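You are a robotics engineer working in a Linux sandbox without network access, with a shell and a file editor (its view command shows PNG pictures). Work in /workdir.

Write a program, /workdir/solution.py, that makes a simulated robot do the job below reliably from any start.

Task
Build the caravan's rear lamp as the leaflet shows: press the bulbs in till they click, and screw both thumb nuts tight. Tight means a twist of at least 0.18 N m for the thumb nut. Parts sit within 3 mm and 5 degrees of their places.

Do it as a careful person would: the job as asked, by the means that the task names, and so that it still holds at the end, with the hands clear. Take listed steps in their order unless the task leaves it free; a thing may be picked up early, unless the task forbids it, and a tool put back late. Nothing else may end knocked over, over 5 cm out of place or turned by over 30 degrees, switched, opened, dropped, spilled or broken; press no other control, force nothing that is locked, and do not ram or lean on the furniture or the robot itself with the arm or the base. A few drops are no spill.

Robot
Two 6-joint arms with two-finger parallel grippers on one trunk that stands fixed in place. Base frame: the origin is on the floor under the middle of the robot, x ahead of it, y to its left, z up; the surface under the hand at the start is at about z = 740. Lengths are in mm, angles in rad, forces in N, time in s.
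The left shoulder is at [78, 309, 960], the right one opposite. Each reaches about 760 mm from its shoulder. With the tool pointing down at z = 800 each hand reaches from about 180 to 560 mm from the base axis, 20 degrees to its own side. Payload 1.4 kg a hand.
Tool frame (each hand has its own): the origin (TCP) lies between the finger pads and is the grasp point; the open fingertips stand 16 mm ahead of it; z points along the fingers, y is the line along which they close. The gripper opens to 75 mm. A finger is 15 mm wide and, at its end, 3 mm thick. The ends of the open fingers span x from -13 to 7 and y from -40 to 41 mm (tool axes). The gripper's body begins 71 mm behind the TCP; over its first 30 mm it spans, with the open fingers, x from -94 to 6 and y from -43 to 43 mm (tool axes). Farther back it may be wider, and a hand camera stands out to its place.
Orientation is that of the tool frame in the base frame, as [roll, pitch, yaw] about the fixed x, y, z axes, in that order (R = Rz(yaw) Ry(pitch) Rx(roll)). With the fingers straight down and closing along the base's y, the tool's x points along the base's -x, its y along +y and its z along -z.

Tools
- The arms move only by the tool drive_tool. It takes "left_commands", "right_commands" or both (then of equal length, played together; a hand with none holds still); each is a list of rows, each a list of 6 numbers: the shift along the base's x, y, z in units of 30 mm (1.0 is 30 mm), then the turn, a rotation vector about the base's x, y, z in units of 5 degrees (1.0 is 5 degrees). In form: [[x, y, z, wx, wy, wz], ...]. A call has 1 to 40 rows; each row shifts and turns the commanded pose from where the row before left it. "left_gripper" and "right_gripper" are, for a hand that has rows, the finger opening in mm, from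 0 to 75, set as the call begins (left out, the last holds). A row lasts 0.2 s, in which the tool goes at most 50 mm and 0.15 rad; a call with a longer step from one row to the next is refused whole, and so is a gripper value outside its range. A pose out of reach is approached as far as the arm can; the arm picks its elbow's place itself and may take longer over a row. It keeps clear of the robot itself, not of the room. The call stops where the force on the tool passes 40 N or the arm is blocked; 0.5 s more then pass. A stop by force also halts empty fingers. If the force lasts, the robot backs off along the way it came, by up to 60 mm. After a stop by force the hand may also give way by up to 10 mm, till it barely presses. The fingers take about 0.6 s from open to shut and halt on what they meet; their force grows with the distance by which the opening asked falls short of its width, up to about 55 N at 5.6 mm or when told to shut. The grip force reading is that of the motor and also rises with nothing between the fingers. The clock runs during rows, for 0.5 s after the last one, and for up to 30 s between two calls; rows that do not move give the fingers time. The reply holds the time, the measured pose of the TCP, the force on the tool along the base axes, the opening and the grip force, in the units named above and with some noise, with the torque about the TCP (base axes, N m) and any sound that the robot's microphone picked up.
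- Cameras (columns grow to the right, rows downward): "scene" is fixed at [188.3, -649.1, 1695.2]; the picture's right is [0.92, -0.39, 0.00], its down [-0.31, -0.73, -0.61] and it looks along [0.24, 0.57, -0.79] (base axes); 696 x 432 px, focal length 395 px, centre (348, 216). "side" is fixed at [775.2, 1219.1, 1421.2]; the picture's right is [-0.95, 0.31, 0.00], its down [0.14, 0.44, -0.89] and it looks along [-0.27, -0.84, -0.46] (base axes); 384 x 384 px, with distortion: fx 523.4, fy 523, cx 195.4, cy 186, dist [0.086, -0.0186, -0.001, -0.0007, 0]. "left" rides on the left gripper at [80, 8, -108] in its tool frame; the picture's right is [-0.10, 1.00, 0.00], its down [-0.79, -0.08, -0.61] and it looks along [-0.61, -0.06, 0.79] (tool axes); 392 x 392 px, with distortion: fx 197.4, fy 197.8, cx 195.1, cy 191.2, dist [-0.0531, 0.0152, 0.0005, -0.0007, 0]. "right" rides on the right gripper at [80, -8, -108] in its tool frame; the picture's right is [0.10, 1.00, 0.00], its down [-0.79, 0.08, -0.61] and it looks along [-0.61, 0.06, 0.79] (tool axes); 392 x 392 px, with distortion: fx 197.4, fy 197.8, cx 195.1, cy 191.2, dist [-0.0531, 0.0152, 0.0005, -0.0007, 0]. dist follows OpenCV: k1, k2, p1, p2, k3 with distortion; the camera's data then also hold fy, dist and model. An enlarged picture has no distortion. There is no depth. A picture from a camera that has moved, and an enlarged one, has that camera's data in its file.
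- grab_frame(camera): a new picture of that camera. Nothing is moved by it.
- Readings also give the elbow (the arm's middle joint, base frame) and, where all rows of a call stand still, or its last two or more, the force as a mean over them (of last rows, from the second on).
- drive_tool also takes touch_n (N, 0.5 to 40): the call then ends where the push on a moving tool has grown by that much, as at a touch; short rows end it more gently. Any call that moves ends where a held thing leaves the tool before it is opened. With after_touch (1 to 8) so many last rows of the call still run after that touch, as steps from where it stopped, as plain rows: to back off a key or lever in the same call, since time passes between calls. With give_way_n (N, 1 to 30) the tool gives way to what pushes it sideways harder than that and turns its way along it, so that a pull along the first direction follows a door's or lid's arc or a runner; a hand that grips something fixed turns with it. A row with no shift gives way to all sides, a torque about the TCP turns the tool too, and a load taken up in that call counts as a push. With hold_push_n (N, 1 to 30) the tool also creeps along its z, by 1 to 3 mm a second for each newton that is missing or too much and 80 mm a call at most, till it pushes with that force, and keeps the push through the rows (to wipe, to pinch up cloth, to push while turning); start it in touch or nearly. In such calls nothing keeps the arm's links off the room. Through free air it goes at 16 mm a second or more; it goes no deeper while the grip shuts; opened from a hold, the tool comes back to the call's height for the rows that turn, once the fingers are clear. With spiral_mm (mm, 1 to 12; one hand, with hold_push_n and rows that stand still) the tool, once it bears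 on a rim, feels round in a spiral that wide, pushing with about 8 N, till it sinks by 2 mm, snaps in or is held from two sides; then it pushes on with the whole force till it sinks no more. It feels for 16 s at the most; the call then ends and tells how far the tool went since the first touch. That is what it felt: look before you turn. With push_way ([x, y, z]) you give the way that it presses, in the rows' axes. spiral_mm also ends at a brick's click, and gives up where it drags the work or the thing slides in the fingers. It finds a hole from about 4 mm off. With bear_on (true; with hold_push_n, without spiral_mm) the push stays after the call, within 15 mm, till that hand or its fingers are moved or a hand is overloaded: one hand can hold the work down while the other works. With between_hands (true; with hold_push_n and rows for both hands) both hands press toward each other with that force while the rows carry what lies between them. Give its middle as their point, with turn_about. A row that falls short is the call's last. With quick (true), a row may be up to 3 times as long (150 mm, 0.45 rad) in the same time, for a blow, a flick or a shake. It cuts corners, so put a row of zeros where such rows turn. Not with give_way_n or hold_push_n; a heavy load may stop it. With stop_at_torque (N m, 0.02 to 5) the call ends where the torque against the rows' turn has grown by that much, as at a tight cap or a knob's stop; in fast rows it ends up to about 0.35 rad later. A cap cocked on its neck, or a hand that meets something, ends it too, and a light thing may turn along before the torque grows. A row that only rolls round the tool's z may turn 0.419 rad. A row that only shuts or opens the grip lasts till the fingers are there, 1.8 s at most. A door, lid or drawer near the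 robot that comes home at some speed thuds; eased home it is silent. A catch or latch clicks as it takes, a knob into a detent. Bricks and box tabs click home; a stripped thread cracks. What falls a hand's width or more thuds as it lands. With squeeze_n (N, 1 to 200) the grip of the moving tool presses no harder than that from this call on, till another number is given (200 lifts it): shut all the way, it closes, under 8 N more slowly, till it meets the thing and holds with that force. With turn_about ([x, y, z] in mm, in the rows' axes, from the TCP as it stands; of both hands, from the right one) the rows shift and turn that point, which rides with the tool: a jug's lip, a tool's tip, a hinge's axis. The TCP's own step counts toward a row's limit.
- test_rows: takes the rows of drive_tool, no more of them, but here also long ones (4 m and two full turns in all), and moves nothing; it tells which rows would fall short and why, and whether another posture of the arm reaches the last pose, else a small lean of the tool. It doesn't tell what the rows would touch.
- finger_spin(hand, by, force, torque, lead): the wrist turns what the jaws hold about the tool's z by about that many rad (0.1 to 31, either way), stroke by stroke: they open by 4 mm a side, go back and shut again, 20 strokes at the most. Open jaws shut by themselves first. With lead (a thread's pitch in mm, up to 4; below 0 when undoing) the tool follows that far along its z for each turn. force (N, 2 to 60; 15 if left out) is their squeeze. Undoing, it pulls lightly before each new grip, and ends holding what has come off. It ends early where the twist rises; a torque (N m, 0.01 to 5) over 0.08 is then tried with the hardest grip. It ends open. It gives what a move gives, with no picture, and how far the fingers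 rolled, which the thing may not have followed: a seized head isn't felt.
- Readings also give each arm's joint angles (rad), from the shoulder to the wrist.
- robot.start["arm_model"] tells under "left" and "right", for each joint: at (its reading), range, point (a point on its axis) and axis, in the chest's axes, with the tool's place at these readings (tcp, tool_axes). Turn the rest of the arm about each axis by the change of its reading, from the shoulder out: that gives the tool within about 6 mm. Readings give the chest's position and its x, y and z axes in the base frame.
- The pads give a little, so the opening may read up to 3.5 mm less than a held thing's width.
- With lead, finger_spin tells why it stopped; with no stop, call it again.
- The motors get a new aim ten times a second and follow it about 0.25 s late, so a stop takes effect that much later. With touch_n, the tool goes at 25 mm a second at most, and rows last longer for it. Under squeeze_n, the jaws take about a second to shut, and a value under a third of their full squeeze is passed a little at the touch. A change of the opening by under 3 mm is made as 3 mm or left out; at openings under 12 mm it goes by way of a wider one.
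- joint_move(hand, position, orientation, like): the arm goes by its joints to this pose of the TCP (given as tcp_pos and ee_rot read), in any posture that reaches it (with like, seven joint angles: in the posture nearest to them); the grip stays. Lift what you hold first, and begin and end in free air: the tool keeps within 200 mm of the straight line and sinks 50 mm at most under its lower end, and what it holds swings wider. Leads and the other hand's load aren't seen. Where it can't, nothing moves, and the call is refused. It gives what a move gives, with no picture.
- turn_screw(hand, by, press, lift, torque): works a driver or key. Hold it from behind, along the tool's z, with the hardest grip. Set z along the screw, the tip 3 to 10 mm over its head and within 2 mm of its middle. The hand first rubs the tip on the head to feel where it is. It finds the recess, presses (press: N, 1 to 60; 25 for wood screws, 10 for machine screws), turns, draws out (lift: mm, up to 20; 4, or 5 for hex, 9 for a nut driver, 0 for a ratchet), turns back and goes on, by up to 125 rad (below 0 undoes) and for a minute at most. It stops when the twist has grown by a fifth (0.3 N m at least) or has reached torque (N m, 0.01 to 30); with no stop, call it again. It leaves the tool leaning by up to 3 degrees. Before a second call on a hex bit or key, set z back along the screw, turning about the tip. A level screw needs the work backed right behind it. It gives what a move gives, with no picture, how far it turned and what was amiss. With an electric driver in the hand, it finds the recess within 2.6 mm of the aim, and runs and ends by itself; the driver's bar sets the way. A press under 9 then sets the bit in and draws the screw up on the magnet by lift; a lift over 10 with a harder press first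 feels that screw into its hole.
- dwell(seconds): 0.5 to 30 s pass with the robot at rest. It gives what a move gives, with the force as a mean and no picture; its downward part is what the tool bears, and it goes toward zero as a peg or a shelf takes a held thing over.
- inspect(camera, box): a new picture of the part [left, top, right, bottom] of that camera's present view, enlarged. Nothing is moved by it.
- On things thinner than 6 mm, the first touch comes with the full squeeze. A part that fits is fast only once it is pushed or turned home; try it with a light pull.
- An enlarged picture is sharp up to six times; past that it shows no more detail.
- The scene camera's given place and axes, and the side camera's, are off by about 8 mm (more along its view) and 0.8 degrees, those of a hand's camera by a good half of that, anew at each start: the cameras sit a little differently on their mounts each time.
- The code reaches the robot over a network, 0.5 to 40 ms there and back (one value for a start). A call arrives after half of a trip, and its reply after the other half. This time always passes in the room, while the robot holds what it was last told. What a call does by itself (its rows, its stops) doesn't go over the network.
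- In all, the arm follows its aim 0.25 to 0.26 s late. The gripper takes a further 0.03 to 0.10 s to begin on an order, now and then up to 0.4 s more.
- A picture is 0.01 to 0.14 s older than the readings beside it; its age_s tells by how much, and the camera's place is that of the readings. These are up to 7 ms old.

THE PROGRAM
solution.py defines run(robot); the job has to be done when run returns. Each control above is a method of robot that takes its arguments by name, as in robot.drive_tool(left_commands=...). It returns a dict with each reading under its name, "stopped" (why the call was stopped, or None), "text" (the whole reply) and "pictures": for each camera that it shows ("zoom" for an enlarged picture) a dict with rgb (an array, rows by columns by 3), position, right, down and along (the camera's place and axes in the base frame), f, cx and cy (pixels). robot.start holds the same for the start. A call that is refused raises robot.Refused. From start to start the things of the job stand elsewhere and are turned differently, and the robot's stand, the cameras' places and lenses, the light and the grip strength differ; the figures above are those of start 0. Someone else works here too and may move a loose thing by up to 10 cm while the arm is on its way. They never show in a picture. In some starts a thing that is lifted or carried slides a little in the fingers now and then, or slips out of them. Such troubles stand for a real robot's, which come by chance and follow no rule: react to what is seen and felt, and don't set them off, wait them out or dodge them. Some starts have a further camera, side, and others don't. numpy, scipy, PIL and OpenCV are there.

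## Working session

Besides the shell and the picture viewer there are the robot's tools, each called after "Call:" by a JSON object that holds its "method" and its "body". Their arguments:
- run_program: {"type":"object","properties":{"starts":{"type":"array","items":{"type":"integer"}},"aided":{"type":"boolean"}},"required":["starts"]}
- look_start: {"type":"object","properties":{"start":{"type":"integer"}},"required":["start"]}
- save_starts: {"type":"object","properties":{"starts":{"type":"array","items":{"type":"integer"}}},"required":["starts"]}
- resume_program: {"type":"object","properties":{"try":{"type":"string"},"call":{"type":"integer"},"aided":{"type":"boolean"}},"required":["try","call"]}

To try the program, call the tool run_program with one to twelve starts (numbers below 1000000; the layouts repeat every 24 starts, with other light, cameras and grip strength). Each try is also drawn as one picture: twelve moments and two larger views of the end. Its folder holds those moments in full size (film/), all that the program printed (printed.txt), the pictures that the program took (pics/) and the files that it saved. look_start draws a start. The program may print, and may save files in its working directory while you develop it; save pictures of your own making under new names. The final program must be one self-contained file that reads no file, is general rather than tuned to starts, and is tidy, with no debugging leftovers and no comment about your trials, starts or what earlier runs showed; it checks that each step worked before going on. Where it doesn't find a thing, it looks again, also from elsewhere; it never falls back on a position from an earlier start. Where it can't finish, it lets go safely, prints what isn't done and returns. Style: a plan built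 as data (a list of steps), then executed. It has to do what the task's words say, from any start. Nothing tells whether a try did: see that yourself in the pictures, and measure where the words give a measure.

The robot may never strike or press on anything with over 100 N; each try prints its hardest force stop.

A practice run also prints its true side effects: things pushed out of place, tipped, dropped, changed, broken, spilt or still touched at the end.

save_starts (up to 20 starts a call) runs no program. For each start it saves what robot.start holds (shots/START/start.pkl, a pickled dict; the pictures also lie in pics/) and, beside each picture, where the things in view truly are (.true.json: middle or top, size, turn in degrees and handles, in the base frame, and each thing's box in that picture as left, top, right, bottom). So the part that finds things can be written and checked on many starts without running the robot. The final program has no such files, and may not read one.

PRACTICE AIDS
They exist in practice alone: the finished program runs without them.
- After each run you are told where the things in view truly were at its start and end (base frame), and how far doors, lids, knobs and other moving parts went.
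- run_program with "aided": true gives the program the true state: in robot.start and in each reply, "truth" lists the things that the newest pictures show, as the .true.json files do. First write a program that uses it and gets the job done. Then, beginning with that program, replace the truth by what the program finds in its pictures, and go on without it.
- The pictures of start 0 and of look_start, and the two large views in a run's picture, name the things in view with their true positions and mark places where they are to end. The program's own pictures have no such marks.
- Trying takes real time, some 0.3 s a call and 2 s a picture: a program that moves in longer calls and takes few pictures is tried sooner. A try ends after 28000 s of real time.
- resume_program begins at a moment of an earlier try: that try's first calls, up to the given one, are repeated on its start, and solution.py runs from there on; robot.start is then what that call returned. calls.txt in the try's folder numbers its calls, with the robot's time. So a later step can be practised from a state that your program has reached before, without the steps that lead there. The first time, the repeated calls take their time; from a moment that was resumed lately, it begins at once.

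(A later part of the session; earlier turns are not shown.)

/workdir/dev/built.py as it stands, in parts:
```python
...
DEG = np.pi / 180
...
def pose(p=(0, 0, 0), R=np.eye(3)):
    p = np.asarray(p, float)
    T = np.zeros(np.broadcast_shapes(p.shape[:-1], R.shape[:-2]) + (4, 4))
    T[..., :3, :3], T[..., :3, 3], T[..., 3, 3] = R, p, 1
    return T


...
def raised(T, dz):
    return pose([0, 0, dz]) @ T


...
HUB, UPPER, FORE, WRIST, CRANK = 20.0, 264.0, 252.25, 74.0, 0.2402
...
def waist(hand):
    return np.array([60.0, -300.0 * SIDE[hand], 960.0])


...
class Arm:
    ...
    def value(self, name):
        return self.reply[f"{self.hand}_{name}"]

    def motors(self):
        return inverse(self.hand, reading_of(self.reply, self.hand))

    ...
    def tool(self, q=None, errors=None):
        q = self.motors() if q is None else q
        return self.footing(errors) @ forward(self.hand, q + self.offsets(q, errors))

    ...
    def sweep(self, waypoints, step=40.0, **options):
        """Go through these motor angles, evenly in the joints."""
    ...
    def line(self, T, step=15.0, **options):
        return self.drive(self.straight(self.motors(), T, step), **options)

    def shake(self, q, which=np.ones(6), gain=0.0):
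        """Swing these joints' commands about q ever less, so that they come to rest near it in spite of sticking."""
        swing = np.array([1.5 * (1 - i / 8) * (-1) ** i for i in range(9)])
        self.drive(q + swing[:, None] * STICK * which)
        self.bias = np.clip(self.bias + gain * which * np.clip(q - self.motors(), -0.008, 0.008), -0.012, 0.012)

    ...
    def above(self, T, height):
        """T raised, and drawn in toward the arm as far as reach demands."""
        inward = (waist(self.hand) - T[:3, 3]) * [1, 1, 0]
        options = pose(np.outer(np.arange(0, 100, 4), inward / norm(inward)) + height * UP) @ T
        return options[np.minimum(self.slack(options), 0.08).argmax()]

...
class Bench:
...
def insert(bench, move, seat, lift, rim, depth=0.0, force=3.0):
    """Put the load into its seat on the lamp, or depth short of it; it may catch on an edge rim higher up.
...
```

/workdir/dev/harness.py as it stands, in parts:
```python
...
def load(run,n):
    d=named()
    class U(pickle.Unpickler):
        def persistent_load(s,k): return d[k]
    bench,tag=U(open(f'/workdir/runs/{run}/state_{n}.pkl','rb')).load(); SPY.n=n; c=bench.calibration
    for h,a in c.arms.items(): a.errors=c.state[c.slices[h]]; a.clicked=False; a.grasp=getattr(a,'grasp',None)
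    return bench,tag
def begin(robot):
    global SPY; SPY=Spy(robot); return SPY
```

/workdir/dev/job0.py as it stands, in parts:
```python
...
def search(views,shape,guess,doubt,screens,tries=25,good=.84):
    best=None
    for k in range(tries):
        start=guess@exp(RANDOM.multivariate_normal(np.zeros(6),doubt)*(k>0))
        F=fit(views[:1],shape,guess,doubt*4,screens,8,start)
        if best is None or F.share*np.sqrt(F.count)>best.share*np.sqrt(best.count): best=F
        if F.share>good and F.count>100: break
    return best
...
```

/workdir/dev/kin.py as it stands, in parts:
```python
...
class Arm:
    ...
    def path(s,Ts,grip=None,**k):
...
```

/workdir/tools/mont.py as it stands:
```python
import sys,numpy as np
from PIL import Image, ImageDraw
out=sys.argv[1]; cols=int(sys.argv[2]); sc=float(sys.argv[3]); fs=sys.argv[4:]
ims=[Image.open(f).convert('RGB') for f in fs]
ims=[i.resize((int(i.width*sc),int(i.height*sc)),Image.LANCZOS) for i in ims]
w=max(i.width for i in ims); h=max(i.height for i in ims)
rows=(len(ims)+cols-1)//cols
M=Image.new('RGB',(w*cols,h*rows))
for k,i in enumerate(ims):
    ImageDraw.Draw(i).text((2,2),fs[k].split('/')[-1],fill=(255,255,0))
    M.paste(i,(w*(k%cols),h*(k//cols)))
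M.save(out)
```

```bash
cd /workdir; o=runs/027_start1/o; python tools/mont.py /tmp/m.png 4 1 $o/0313_load.png $o/0316_load.png $o/0327_load.png $o/0340_load.png $o/0353_load.png $o/0332_lamp.png $o/0370_lamp.png runs/027_start2/o/0707_look.png runs/027_start3/o/0854_look.png runs/027_start3/o/0865_load.png runs/027_start3/o/0868_load.png; ls runs/027_start3/film | tail -3
```

```text
09_930s.png
10_1087s.png
11_1255s.png
```

View /tmp/m.png

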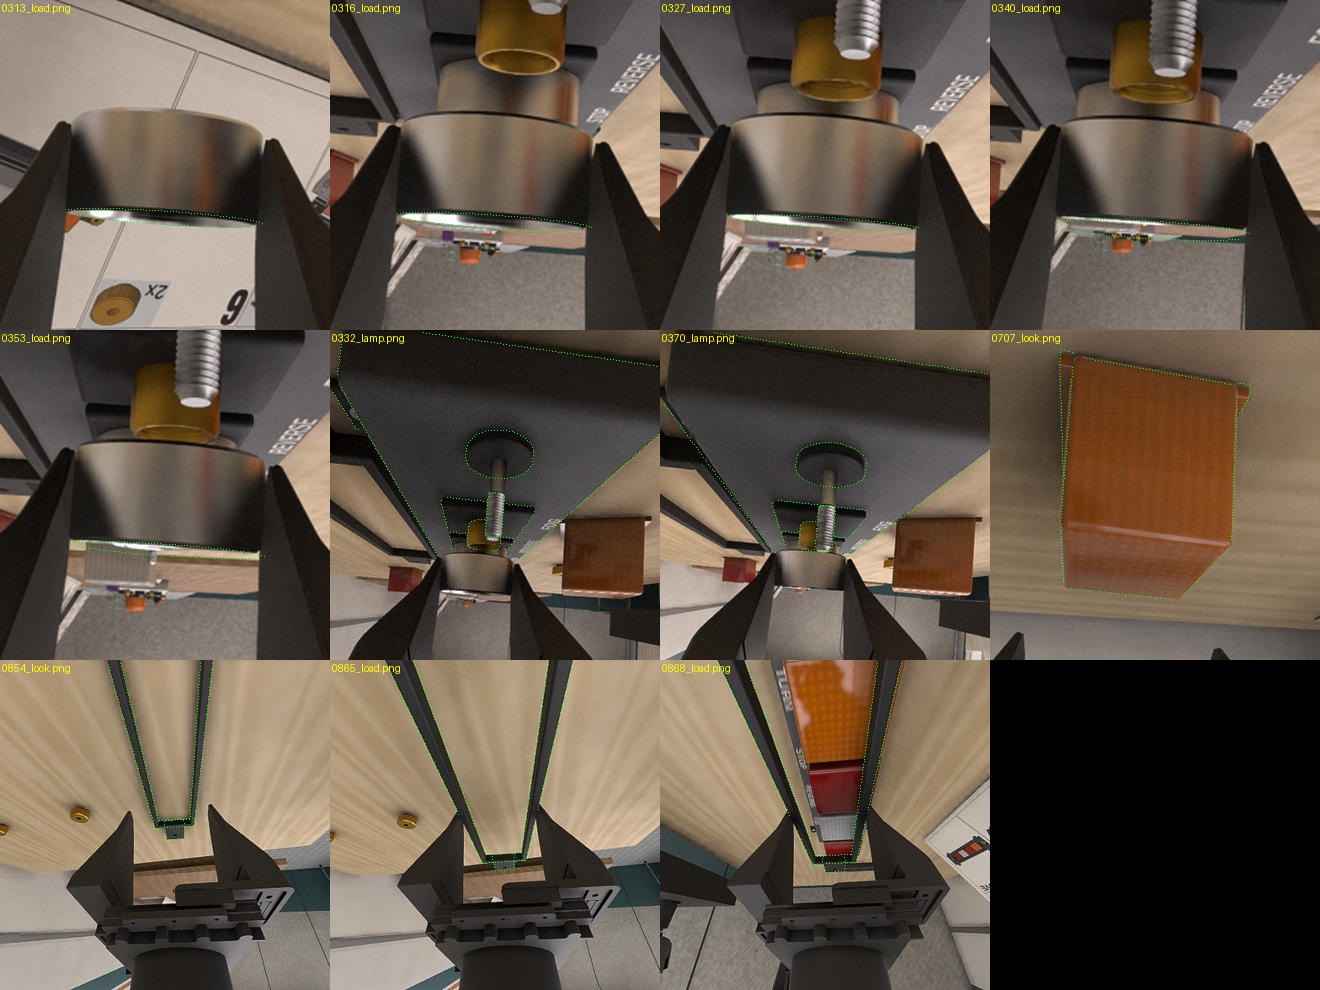

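```bash
cd /workdir; grep -A3 -E "^#(866|867|869|870|871|873) " runs/027_start3/calls.log | cut -c1-260; grep -E "move frame|reached|set down" runs/027_start3/log.txt | tail -22 | cut -c1-120; python tools/mont.py /tmp/m.png 2 1 runs/027_start3/film/10_1087s.png runs/027_start3/film/11_1255s.png
```

```text
#866 drive_tool {'left_commands': 38}
left joints allow a turn about the tool's z of: [1.047, -0.175]
stops so far: 2
#867 drive_tool {'left_commands': 3}
left joints allow a turn about the tool's z of: [1.047, 0.0]
stops so far: 2
#869 drive_tool {'left_commands': 1}
left joints allow a turn about the tool's z of: [1.047, -0.175]
stops so far: 3, the hardest at 40 N
stopped in row 1 (left hand): the force on the tool passed its limit at 40 N (the readings are from after the stop); the commanded pose is now the measured one
#870 joint_move {'hand': 'left', 'position': [493.3, -58.2, 853.6], 'orientation': [3.065, 0.403, 1.543], 'like': [0.668, 1.183, 0.0, 0.49, 1.155, 1.299, -0.871]}
stops so far: 3, the hardest at 40 N
#871 drive_tool {'left_commands': 4}
left joints allow a turn about the tool's z of: [1.047, -0.175]
stops so far: 4, the hardest at 40 N
stopped in row 4 (left hand): the force on the tool passed its limit at 40 N (the readings are from after the stop); the commanded pose is now the measured one
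--
#873 drive_tool {'left_commands': 4}
left joints allow a turn about the tool's z of: [1.047, 0.0]
stops so far: 5, the hardest at 40 N
stopped in row 4 (left hand): the force on the tool passed its limit at 40 N (the readings are from after the stop); the commanded pose is now the measured one
#603 860s reached [-0.4 -1.1 -0.7]
#634 905s reached [-0.3 -0.5 -1.4]
#669 954s reached [-0.3  0.1  1.5]
#696 994s move frame [612.4  -8.9 740. ] 2.54 left False 73 28.00 28.00
#706 1020s reached [ 1.4 -1.   1.6]
#714 1033s set down [-0.1  0.1  0. ]
#718 1038s move frame [393.7 333.3 740. ] 1.89 left True 75 20.00 20.00
#726 1054s reached [1.5 0.3 9.2]
#728 1056s move frame [394.9 331.9 740. ] 1.89 left True 75 20.00 20.00
#739 1075s reached [1.1 0.2 9.4]
#741 1077s move frame [394.8 332.  740. ] 1.89 left True 75 20.00 20.00
#750 1091s reached [1.  0.1 9.4]
#752 1094s move frame [394.9 332.2 740. ] 1.89 left True 75 20.00 20.00
#761 1108s reached [ 0.6 -0.   9.6]
#763 1110s move frame [394.7 331.9 740. ] 1.89 left True 75 20.00 20.00
#771 1122s reached [ 0.7 -0.2  9.5]
#773 1124s move frame [394.7 332.4 740. ] 1.89 left True 75 20.00 20.00
#784 1143s reached [ 1.1 -0.1  9.2]
#786 1146s move frame [394.7 332.7 740. ] 1.89 left True 75 20.00 20.00
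#795 1160s reached [1.1 0.3 9.5]
#851 1212s move frame [392.6 331.5 740. ] 1.89 left True 75 20.00 20.00
#861 1233s reached [-0.2 -1.4  1.1]
```

View /tmp/m.png

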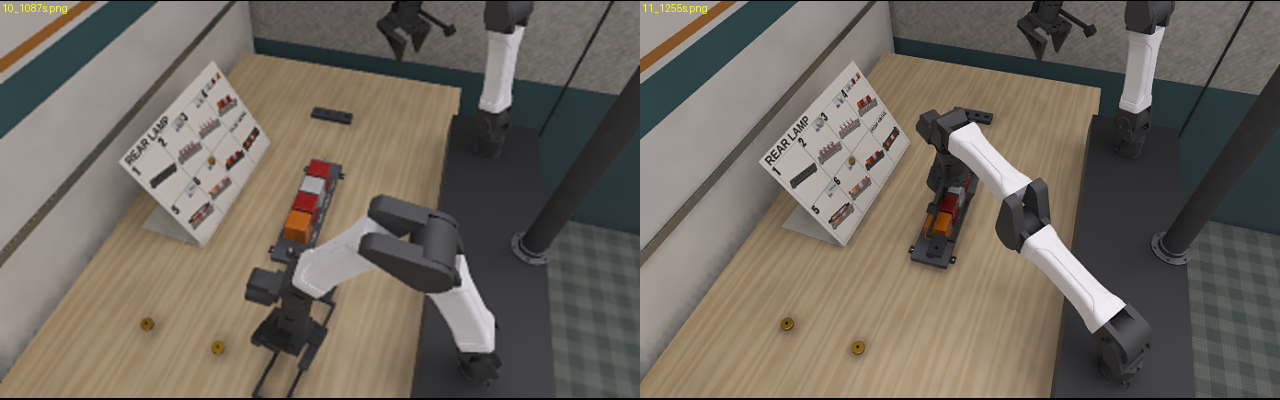

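```bash
cd /workdir; cat > solution.py <<'E'
import sys,pickle; sys.path.insert(0,'/workdir/dev')
import harness as H
from built import *
def run(robot):
    note=H.note; spy=H.begin(robot); bench=Bench(spy); arm=bench.arms[1]
    def q_of(e): b=e-CRANK; return np.array([0.75,1.45-b/2,e,np.pi-52*DEG-(1.45-b/2)-e,0,0])
    F=lambda: round(norm(arm.value('force')))
    def t(name,f):
        try: f(); return f'{name}:{F()}'
        except Trouble as x: return f'{name}:STOP{F()}'
    for e in (1.0,0.8,0.7,0.6,0.5,0.42,0.34,0.27):
        arm.sweep([q_of(1.2)]); q=q_of(e); T=arm.tool(q); o=[]
        o.append(t('sweep',lambda: arm.sweep([q]))); o.append(round(arm.motors()[2],3))
        o.append(t('down',lambda: arm.line(raised(T,-30),step=8)))
        o.append(t('up',lambda: arm.line(T,step=8)))
        o.append(t('shake',lambda: arm.shake(q))); o.append(np.round((arm.motors()-q)*1e3))
        o.append(t('shake-e',lambda: arm.shake(q,np.array([1,1,0,1,1,1]))))
        o.append(t('in',lambda: arm.line(arm.above(pose([-20,-20,0])@T,20),step=8)))
        note('RES',e,round(norm((T[:3,3]-waist('left'))[:2])),round(T[2,3]),*o)
E
```

```text
(no output)
```

Call:
{"method": "run_program", "body": {"starts": [3]}}

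```text
start 3: the program ran to its end; ended at 92 s after 56 calls; force stops 5, the hardest at 40 N; side effects: none; picture: runs/028_start3/film.png
truly, at the start (base frame, mm): lamp reflector middle [538.0, 312.0, 751.0], turned 69.0 degrees; orange lens middle [451.0, -300.0, 769.0], turned 107.0 degrees; lamp reflector middle [262.0, 260.0, 751.0], turned 43.0 degrees; red lens middle [715.0, 260.0, 769.0], turned -4.0 degrees; lamp reflector middle [616.0, -261.0, 751.0], turned 29.0 degrees; white lens middle [491.0, 217.0, 769.0], turned -99.0 degrees; lamp reflector middle [596.0, -372.0, 751.0], turned 83.0 degrees; red lens middle [352.0, -455.0, 769.0], turned 53.0 degrees; lens frame middle [621.0, -20.0, 746.0], turned 83.0 degrees; light bulb middle [347.0, -97.0, 751.0], turned 146.0 degrees; light bulb middle [337.0, -282.0, 751.0], turned 107.0 degrees; light bulb middle [681.0, -440.0, 751.0], turned 10.0 degrees; light bulb middle [545.0, -304.0, 751.0], turned -87.0 degrees; thumb nut middle [748.0, 370.0, 748.0], turned 125.0 degrees; thumb nut middle [572.0, 374.0, 748.0], turned -13.0 degrees; bulb holder middle [540.0, -455.0, 748.0], turned -90.0 degrees
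truly, at the end (base frame, mm): lamp reflector middle [538.0, 312.0, 751.0], turned 69.0 degrees; orange lens middle [451.0, -300.0, 769.0], turned 107.0 degrees; lamp reflector middle [262.0, 260.0, 751.0], turned 43.0 degrees; red lens middle [715.0, 260.0, 769.0], turned -4.0 degrees; lamp reflector middle [616.0, -261.0, 751.0], turned 29.0 degrees; white lens middle [491.0, 217.0, 769.0], turned -99.0 degrees; lamp reflector middle [596.0, -372.0, 751.0], turned 83.0 degrees; red lens middle [352.0, -455.0, 769.0], turned 53.0 degrees; lens frame middle [621.0, -20.0, 746.0], turned 83.0 degrees; light bulb middle [347.0, -97.0, 751.0], turned 146.0 degrees; light bulb middle [337.0, -282.0, 751.0], turned 107.0 degrees; light bulb middle [681.0, -440.0, 751.0], turned 10.0 degrees; light bulb middle [545.0, -304.0, 751.0], turned -87.0 degrees; thumb nut middle [748.0, 370.0, 748.0], turned 125.0 degrees; thumb nut middle [572.0, 374.0, 748.0], turned -13.0 degrees; bulb holder middle [540.0, -455.0, 748.0], turned -90.0 degrees
```

```bash
cd /workdir; grep RES runs/028_start3/log.txt | cut -c1-200; python - <<'E'
import pickle
s=pickle.load(open('/workdir/shots/3/start.pkl','rb')); print([ (j['range']) for j in s['arm_model']['left']['joints']] if 'joints' in s['arm_model']['left'] else s['arm_model']['left'])
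E
```

```text
#7 13s RES 1.00 654 830 sweep:9 1.01 down:2 up:2 shake:6 [ 0. 10. -3. -2.  2.  2.] shake-e:5 in:5
#14 24s RES 0.80 671 830 sweep:10 0.84 down:3 up:1 shake:1 [ 1.  4. 13. -8.  2.  0.] shake-e:3 in:7
#21 35s RES 0.70 677 830 sweep:10 0.72 down:11 up:3 shake:2 [-1.  5. 11. -6.  1.  2.] shake-e:2 in:9
#28 46s RES 0.60 683 830 sweep:10 0.66 down:7 up:2 shake:2 [ -0.  -9.  22. -11.   1.   2.] shake-e:2 in:8
#35 58s RES 0.50 687 830 sweep:11 0.57 down:2 up:5 shake:4 [ 1. -0.  7. -3. -2. -3.] shake-e:6 in:9
#42 69s RES 0.42 689 830 sweep:7 0.47 down:8 up:4 shake:2 [  2. -27.  50. -25.   1.   2.] shake-e:9 in:9
#49 80s RES 0.34 691 829 sweep:9 0.48 down:6 up:8 shake:STOP2 [ -1. -26. 183. -41.  -3.   1.] shake-e:STOP3 in:7
#56 92s RES 0.27 691 829 sweep:6 0.37 down:STOP8 up:STOP9 shake:STOP2 [ -1. -52. 202. -42.   0.   2.] shake-e:STOP2 in:9
{'at': [-0.51225, 0.10018, 0.0, 1.74777, 1.30254, 1.58022, -0.51121], 'range': [[-2.58309, 3.01942], [-1.53589, 2.05949], [0.0, 0.0], [0.03491, 3.05433], [-1.53589, 1.53589], [0.03491, 3.10669], [-2.05949, 2.05949]], 'point': [[60.0, 300.0, -40.9], [77.4, 309.8, 0.0], [77.4, 309.8, 0.0], [100.5, 322.7, 262.7], [320.2, 446.3, 253.4], [354.0, 465.3, 179.0], [319.2, 446.1, 144.1]], 'axis': [[0.0, 0.0, -1.0], [-0.4901, 0.8717, 0.0], [0.0, 0.0, 0.0], [-0.4901, 0.8717, 0.0], [-0.4901, 0.8717, 0.0], [0.8716, 0.4901, -0.0089], [0.0123, -0.0038, 0.9999]], 'slides': [False, False, False, False, False, False, False], 'tcp': [273.6, 446.6, 13.6], 'tool_axes': [[-0.9999, -0.001, 0.0123], [-0.0009, 1.0, 0.0038], [-0.0123, 0.0038, -0.9999]]}
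```

```bash
cd /workdir; cat > tools/ins <<'E'
#!/usr/bin/env python3
# insertion statistics: kind lean arm attempts(lateral drift at failure)
import sys,re,glob
for run in sys.argv[1:]:
  for d in sorted(glob.glob(f'/workdir/runs/{run}*')):
    o=[]; cur=None
    for l in open(d+'/log.txt'):
        m=re.search(r's move (.+?) \[.*\] \S+ (\w+) True \d+ (\S+) (\S+)',l)
        if m: cur=f'{m[1].split()[-1][:3]}{m[2][0].upper()}{float(m[4]):.0f}'
        m=re.search(r'INSERT (\d+) \[(.*?)\]',l)
        if m:
            v=list(map(float,m[2].split()))
            if m[1]=='0': o.append(cur+':')
            o[-1]+='x' if v[2]>2.5 else 'o'
    print(d.split('/')[-1],*o)
E
chmod +x tools/ins; tools/ins 027; grep -h -B9 "INSERT" runs/027_start4/log.txt | grep -E "load|lamp|INSERT" | sed -n 4,22p | cut -c1-100
```

```text
027_start1 refL0:o refL36:xxo refL12:xo refR48:xxxxx refR16:xxxxx refR16:o bulL63:o bulL63:o bulR63:o bulR69:o lenL0:o lenL36:o lenL12:o lenR16:o fraL12:o nutL0:o nutR32:o
027_start2 refL0:o refL24:o refR40:xxxxx refL0:o refR28:o bulR63:xo bulR69:o bulR63:xo bulR69:xo
027_start3 refL4:xxo refL16:o refR20:o refR4:o bulR66:o bulR66:o bulR69:o bulL69:o lenR28:o lenL44:o lenL32:o lenR0:o
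027_start4 refL16:o refL44:xxxxx refR16:o refR4:o refR0:xo bulR63:o bulL69:o bulR63:o bulR63:o lenR28:o lenL28:o lenR8:o lenR40:o fraR8:o nutL4:o nutR0:o
#186 262s INSERT 0 [-1.1  0.9 -0.5] [-2.0, 2.1, 4.5] [ 0.9 38.5  1.9  3.4  7.1  2.8]
#205 290s load reflector 0.77 52 [ 0.  -0.2 -0.1] [-0.9  0.1 -0.8]
#208 297s load reflector 0.68 52 [ 0.  -0.5 -0.1] [-0.2  0.2 -0.1]
#213 300s lamp left 0.90 398 [-0.2  0.1  0. ]
#218 312s INSERT 0 [ 4.  -4.4 12.7] [0.9, 0.4, 6.8] [ -1.3  23.4  35.4  -2.5 -36.8   0.9]
#226 318s lamp left 0.90 394 [ 0.  -0.1  0. ]
#235 339s INSERT 1 [ 4.2 -4.2 12.9] [4.3, -0.4, 6.6] [ -1.8  19.4  40.1  -7.  -40.9   8.1]
#238 341s load reflector 0.69 53 [-0.1  0.1  0.1] [-0.   0.1  0. ]
#243 345s lamp left 0.88 374 [-0.   0.4  0.3]
#246 352s INSERT 2 [ 2.4 -3.5 11.9] [-3.2, 2.4, 6.4] [  0.8  49.5  13.2  -3.1 -29.4   8. ]
#249 354s load reflector 0.64 53 [-0.  0. -0.] [-0.1  0.1 -0. ]
#254 358s lamp left 0.89 400 [ 0.  -0.2  0.3]
#256 362s INSERT 3 [ 3.5 -3.9 11.8] [3.6, 1.0, 8.1] [ -1.7  45.   33.9  -2.7 -44.1   4.2]
#259 364s load reflector 0.67 54 [ 0.1  0.3 -0.1] [-0.1  0.2 -0. ]
#264 368s lamp left 0.87 395 [-0.5 -0.7  0.3]
#269 380s INSERT 4 [-1.  -0.9 11.6] [3.7, 0.7, 9.4] [ -5.3  46.6  33.9 -28.2 -44.1   3.7]
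#359 499s load reflector 0.57 64 [-0.2  0.9  0.1] [ 0.1 -0.   0.2]
#364 503s lamp right 0.94 582 [-0.9  0.6 -0.7]
#371 517s INSERT 0 [-0.9 -1.2 -1.4] [-1.6, -1.3, 3.7] [-0.4 26.6 19.4 -7.1  2.2  1.5]
```

```bash
cd /workdir; awk '$1>="#436" && $1<="#512" && length($1)==4' runs/027_start1/log.txt | grep -E "load|lamp|INSERT|gripped|look" | cut -c1-90; o=runs/027_start1/o; python tools/mont.py /tmp/m.png 4 1 $(ls $o/*load.png $o/*lamp.png | sort | awk -F/ '$4>="0440" && $4<="0512"' | head -8)
```

```text
#440 623s look reflector 0.77 82 [-1.6  0.5 -0. ]
#444 630s gripped 45.10 21.40 [-0.1  0.1 -0.1]
#447 632s load reflector 0.92 64 [ 0.5 -0.1 -0.1] [ 0.1 -0.4  0.3]
#450 636s load reflector 0.54 65 [-0.2 -0.6  0.1] [-0.2 -0.1  0.1]
#455 640s lamp right 0.85 599 [-0.1  1.5 -0.1]
#457 646s INSERT 0 [ 2.6  2.1 11.6] [3.7, 2.4, 9.4] [  2.4  51.4  23.9 -10.7  14.7  -0.9]
#460 647s load reflector 0.46 64 [ 0.1  0.5 -0. ] [0.  0.  0.2]
#465 651s lamp right 0.88 619 [ 0.1  0.5 -0.8]
#474 673s INSERT 1 [ 3.7  2.6 12.8] [-0.3, 0.0, 2.7] [ 0.3 34.8 12.7  1.4 -1.9 -5.7]
#477 675s load reflector 0.52 63 [-0.2  1.1  0.1] [-0.1  0.1  0.1]
#482 679s lamp right 0.86 618 [-0.1  0.6 -0.2]
#488 693s INSERT 2 [ 2.3  2.3 10.7] [0.1, 0.9, 7.7] [ -0.2  44.2  35.2 -18.    5.3  -7.9]
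#491 695s load reflector 0.57 62 [-0.2  1.5  0.1] [-0.4 -0.1 -0.2]
#496 699s lamp right 0.87 644 [-0.6  0.6 -0.4]
#500 709s INSERT 3 [ 2.5  0.6 11. ] [1.5, 0.1, 6.6] [  4.1  49.8  22.7 -11.1   5.8  -0.3]
#503 710s load reflector 0.53 62 [-0.1  0.9  0. ] [-0.1  0.  -0. ]
#508 715s lamp right 0.87 643 [-0.6  0.6 -0.4]
#510 720s INSERT 4 [ 1.3  2.1 11.1] [2.5, 2.8, 8.4] [ -0.2  47.3  31.3 -18.1  14.3  -0.1]
```

View /tmp/m.png

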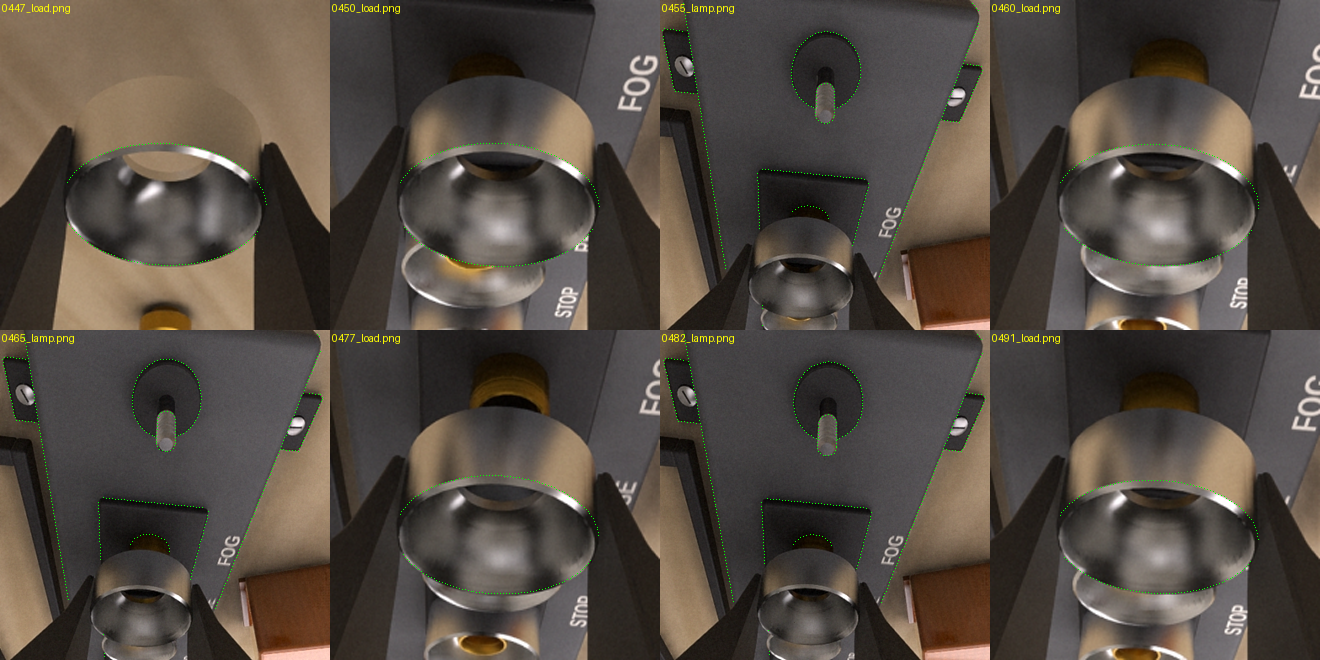

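```bash
cd /workdir; df -h . | tail -1; du -sh runs/027_start1; python - <<'E'
import re,glob,numpy as np,collections
L=[];D=collections.defaultdict(list);K=collections.defaultdict(list);Cc=collections.defaultdict(list)
for d in glob.glob('runs/027*'):
    on=False
    for l in open(d+'/log.txt'):
        on|='survey' in l
        m=re.search(r's lamp \w+ (\S+) (\d+) \[(.*)\]',l)
        if m and on: L.append((float(m[1]),int(m[2]),np.linalg.norm(list(map(float,m[3].split())))))
        m=re.search(r's load (\D+) (\S+) (\d+) \[(.*)\] \[(.*)\]',l)
        if m: D[m[1]].append(float(m[2]))
        m=re.search(r's look (\D+) (\S+) (\d+) \[(.*)\]',l)
        if m: k=m[1]; K[k].append((float(m[2]),np.linalg.norm(list(map(float,m[4].split())))))
        m=re.search(r's colour (\S+)',l)
        if m: Cc[k].append(float(m[1]))
L=np.array(L)
for a,b in ((0,.5),(.5,.62),(.62,.7),(.7,.8),(.8,.9),(.9,1.1)):
    s=L[(L[:,0]>=a)&(L[:,0]<b)]
    if len(s): print(a,b,len(s),np.percentile(s[:,2],[50,90,100]).round(1))
for k in D: print(k,'load',np.percentile(D[k],[0,10,50,90]).round(2),'look',np.percentile(np.array(K[k])[:,0],[0,10,50]).round(2),'shift',np.percentile(np.array(K[k])[:,1],[50,100]).round(1),'colour',np.percentile(Cc[k],[0,10,50]).round(2))
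E
o=runs/027_start1/o; python tools/mont.py /tmp/m.png 4 1 $(grep -E "(look|load) red" runs/027_start1/log.txt | head -4 | awk -v o=$o '{printf "%s/%04d_%s.png ",o,substr($1,2),$3}') $(grep -E "(load) bulb" runs/027_start1/log.txt | head -4 | awk -v o=$o '{printf "%s/%04d_%s.png ",o,substr($1,2),$3}')
```

```text
/dev/vda        252G  2.9G   79G   4% /
112M	runs/027_start1
0.5 0.62 2 [3.  3.2 3.3]
0.62 0.7 2 [2.8 3.6 3.8]
0.7 0.8 6 [0.8 1.1 1.1]
0.8 0.9 30 [0.8 1.3 1.7]
0.9 1.1 39 [0.7 1.6 2.7]
reflector load [0.35 0.41 0.62 0.88] look [0.72 0.76 0.85] shift [2.1 6.6] colour [0.41 0.57 0.66]
bulb load [0.12 0.15 0.42 0.65] look [0.46 0.49 0.62] shift [2.8 7.7] colour [0.6  0.71 0.79]
orange lens load [0.77 0.8  0.84 0.88] look [0.78 0.83 0.86] shift [1.1 2.6] colour [-0.65 -0.54 -0.41]
red lens load [0.58 0.68 0.84 0.89] look [0.6  0.7  0.86] shift [3.  7.4] colour [0.83 0.86 0.89]
white lens load [0.56 0.56 0.66 0.79] look [0.72 0.76 0.87] shift [1.7 2.2] colour [0.96 0.97 0.99]
frame load [0.8  0.82 0.9  0.97] look [0.95 0.95 0.96] shift [1.6 4.8] colour [0.13 0.87 0.91]
thumb nut load [0.59 0.67 0.82 0.98] look [0.97 0.97 0.97] shift [1.  3.6] colour [0.87 0.88 0.9 ]
```

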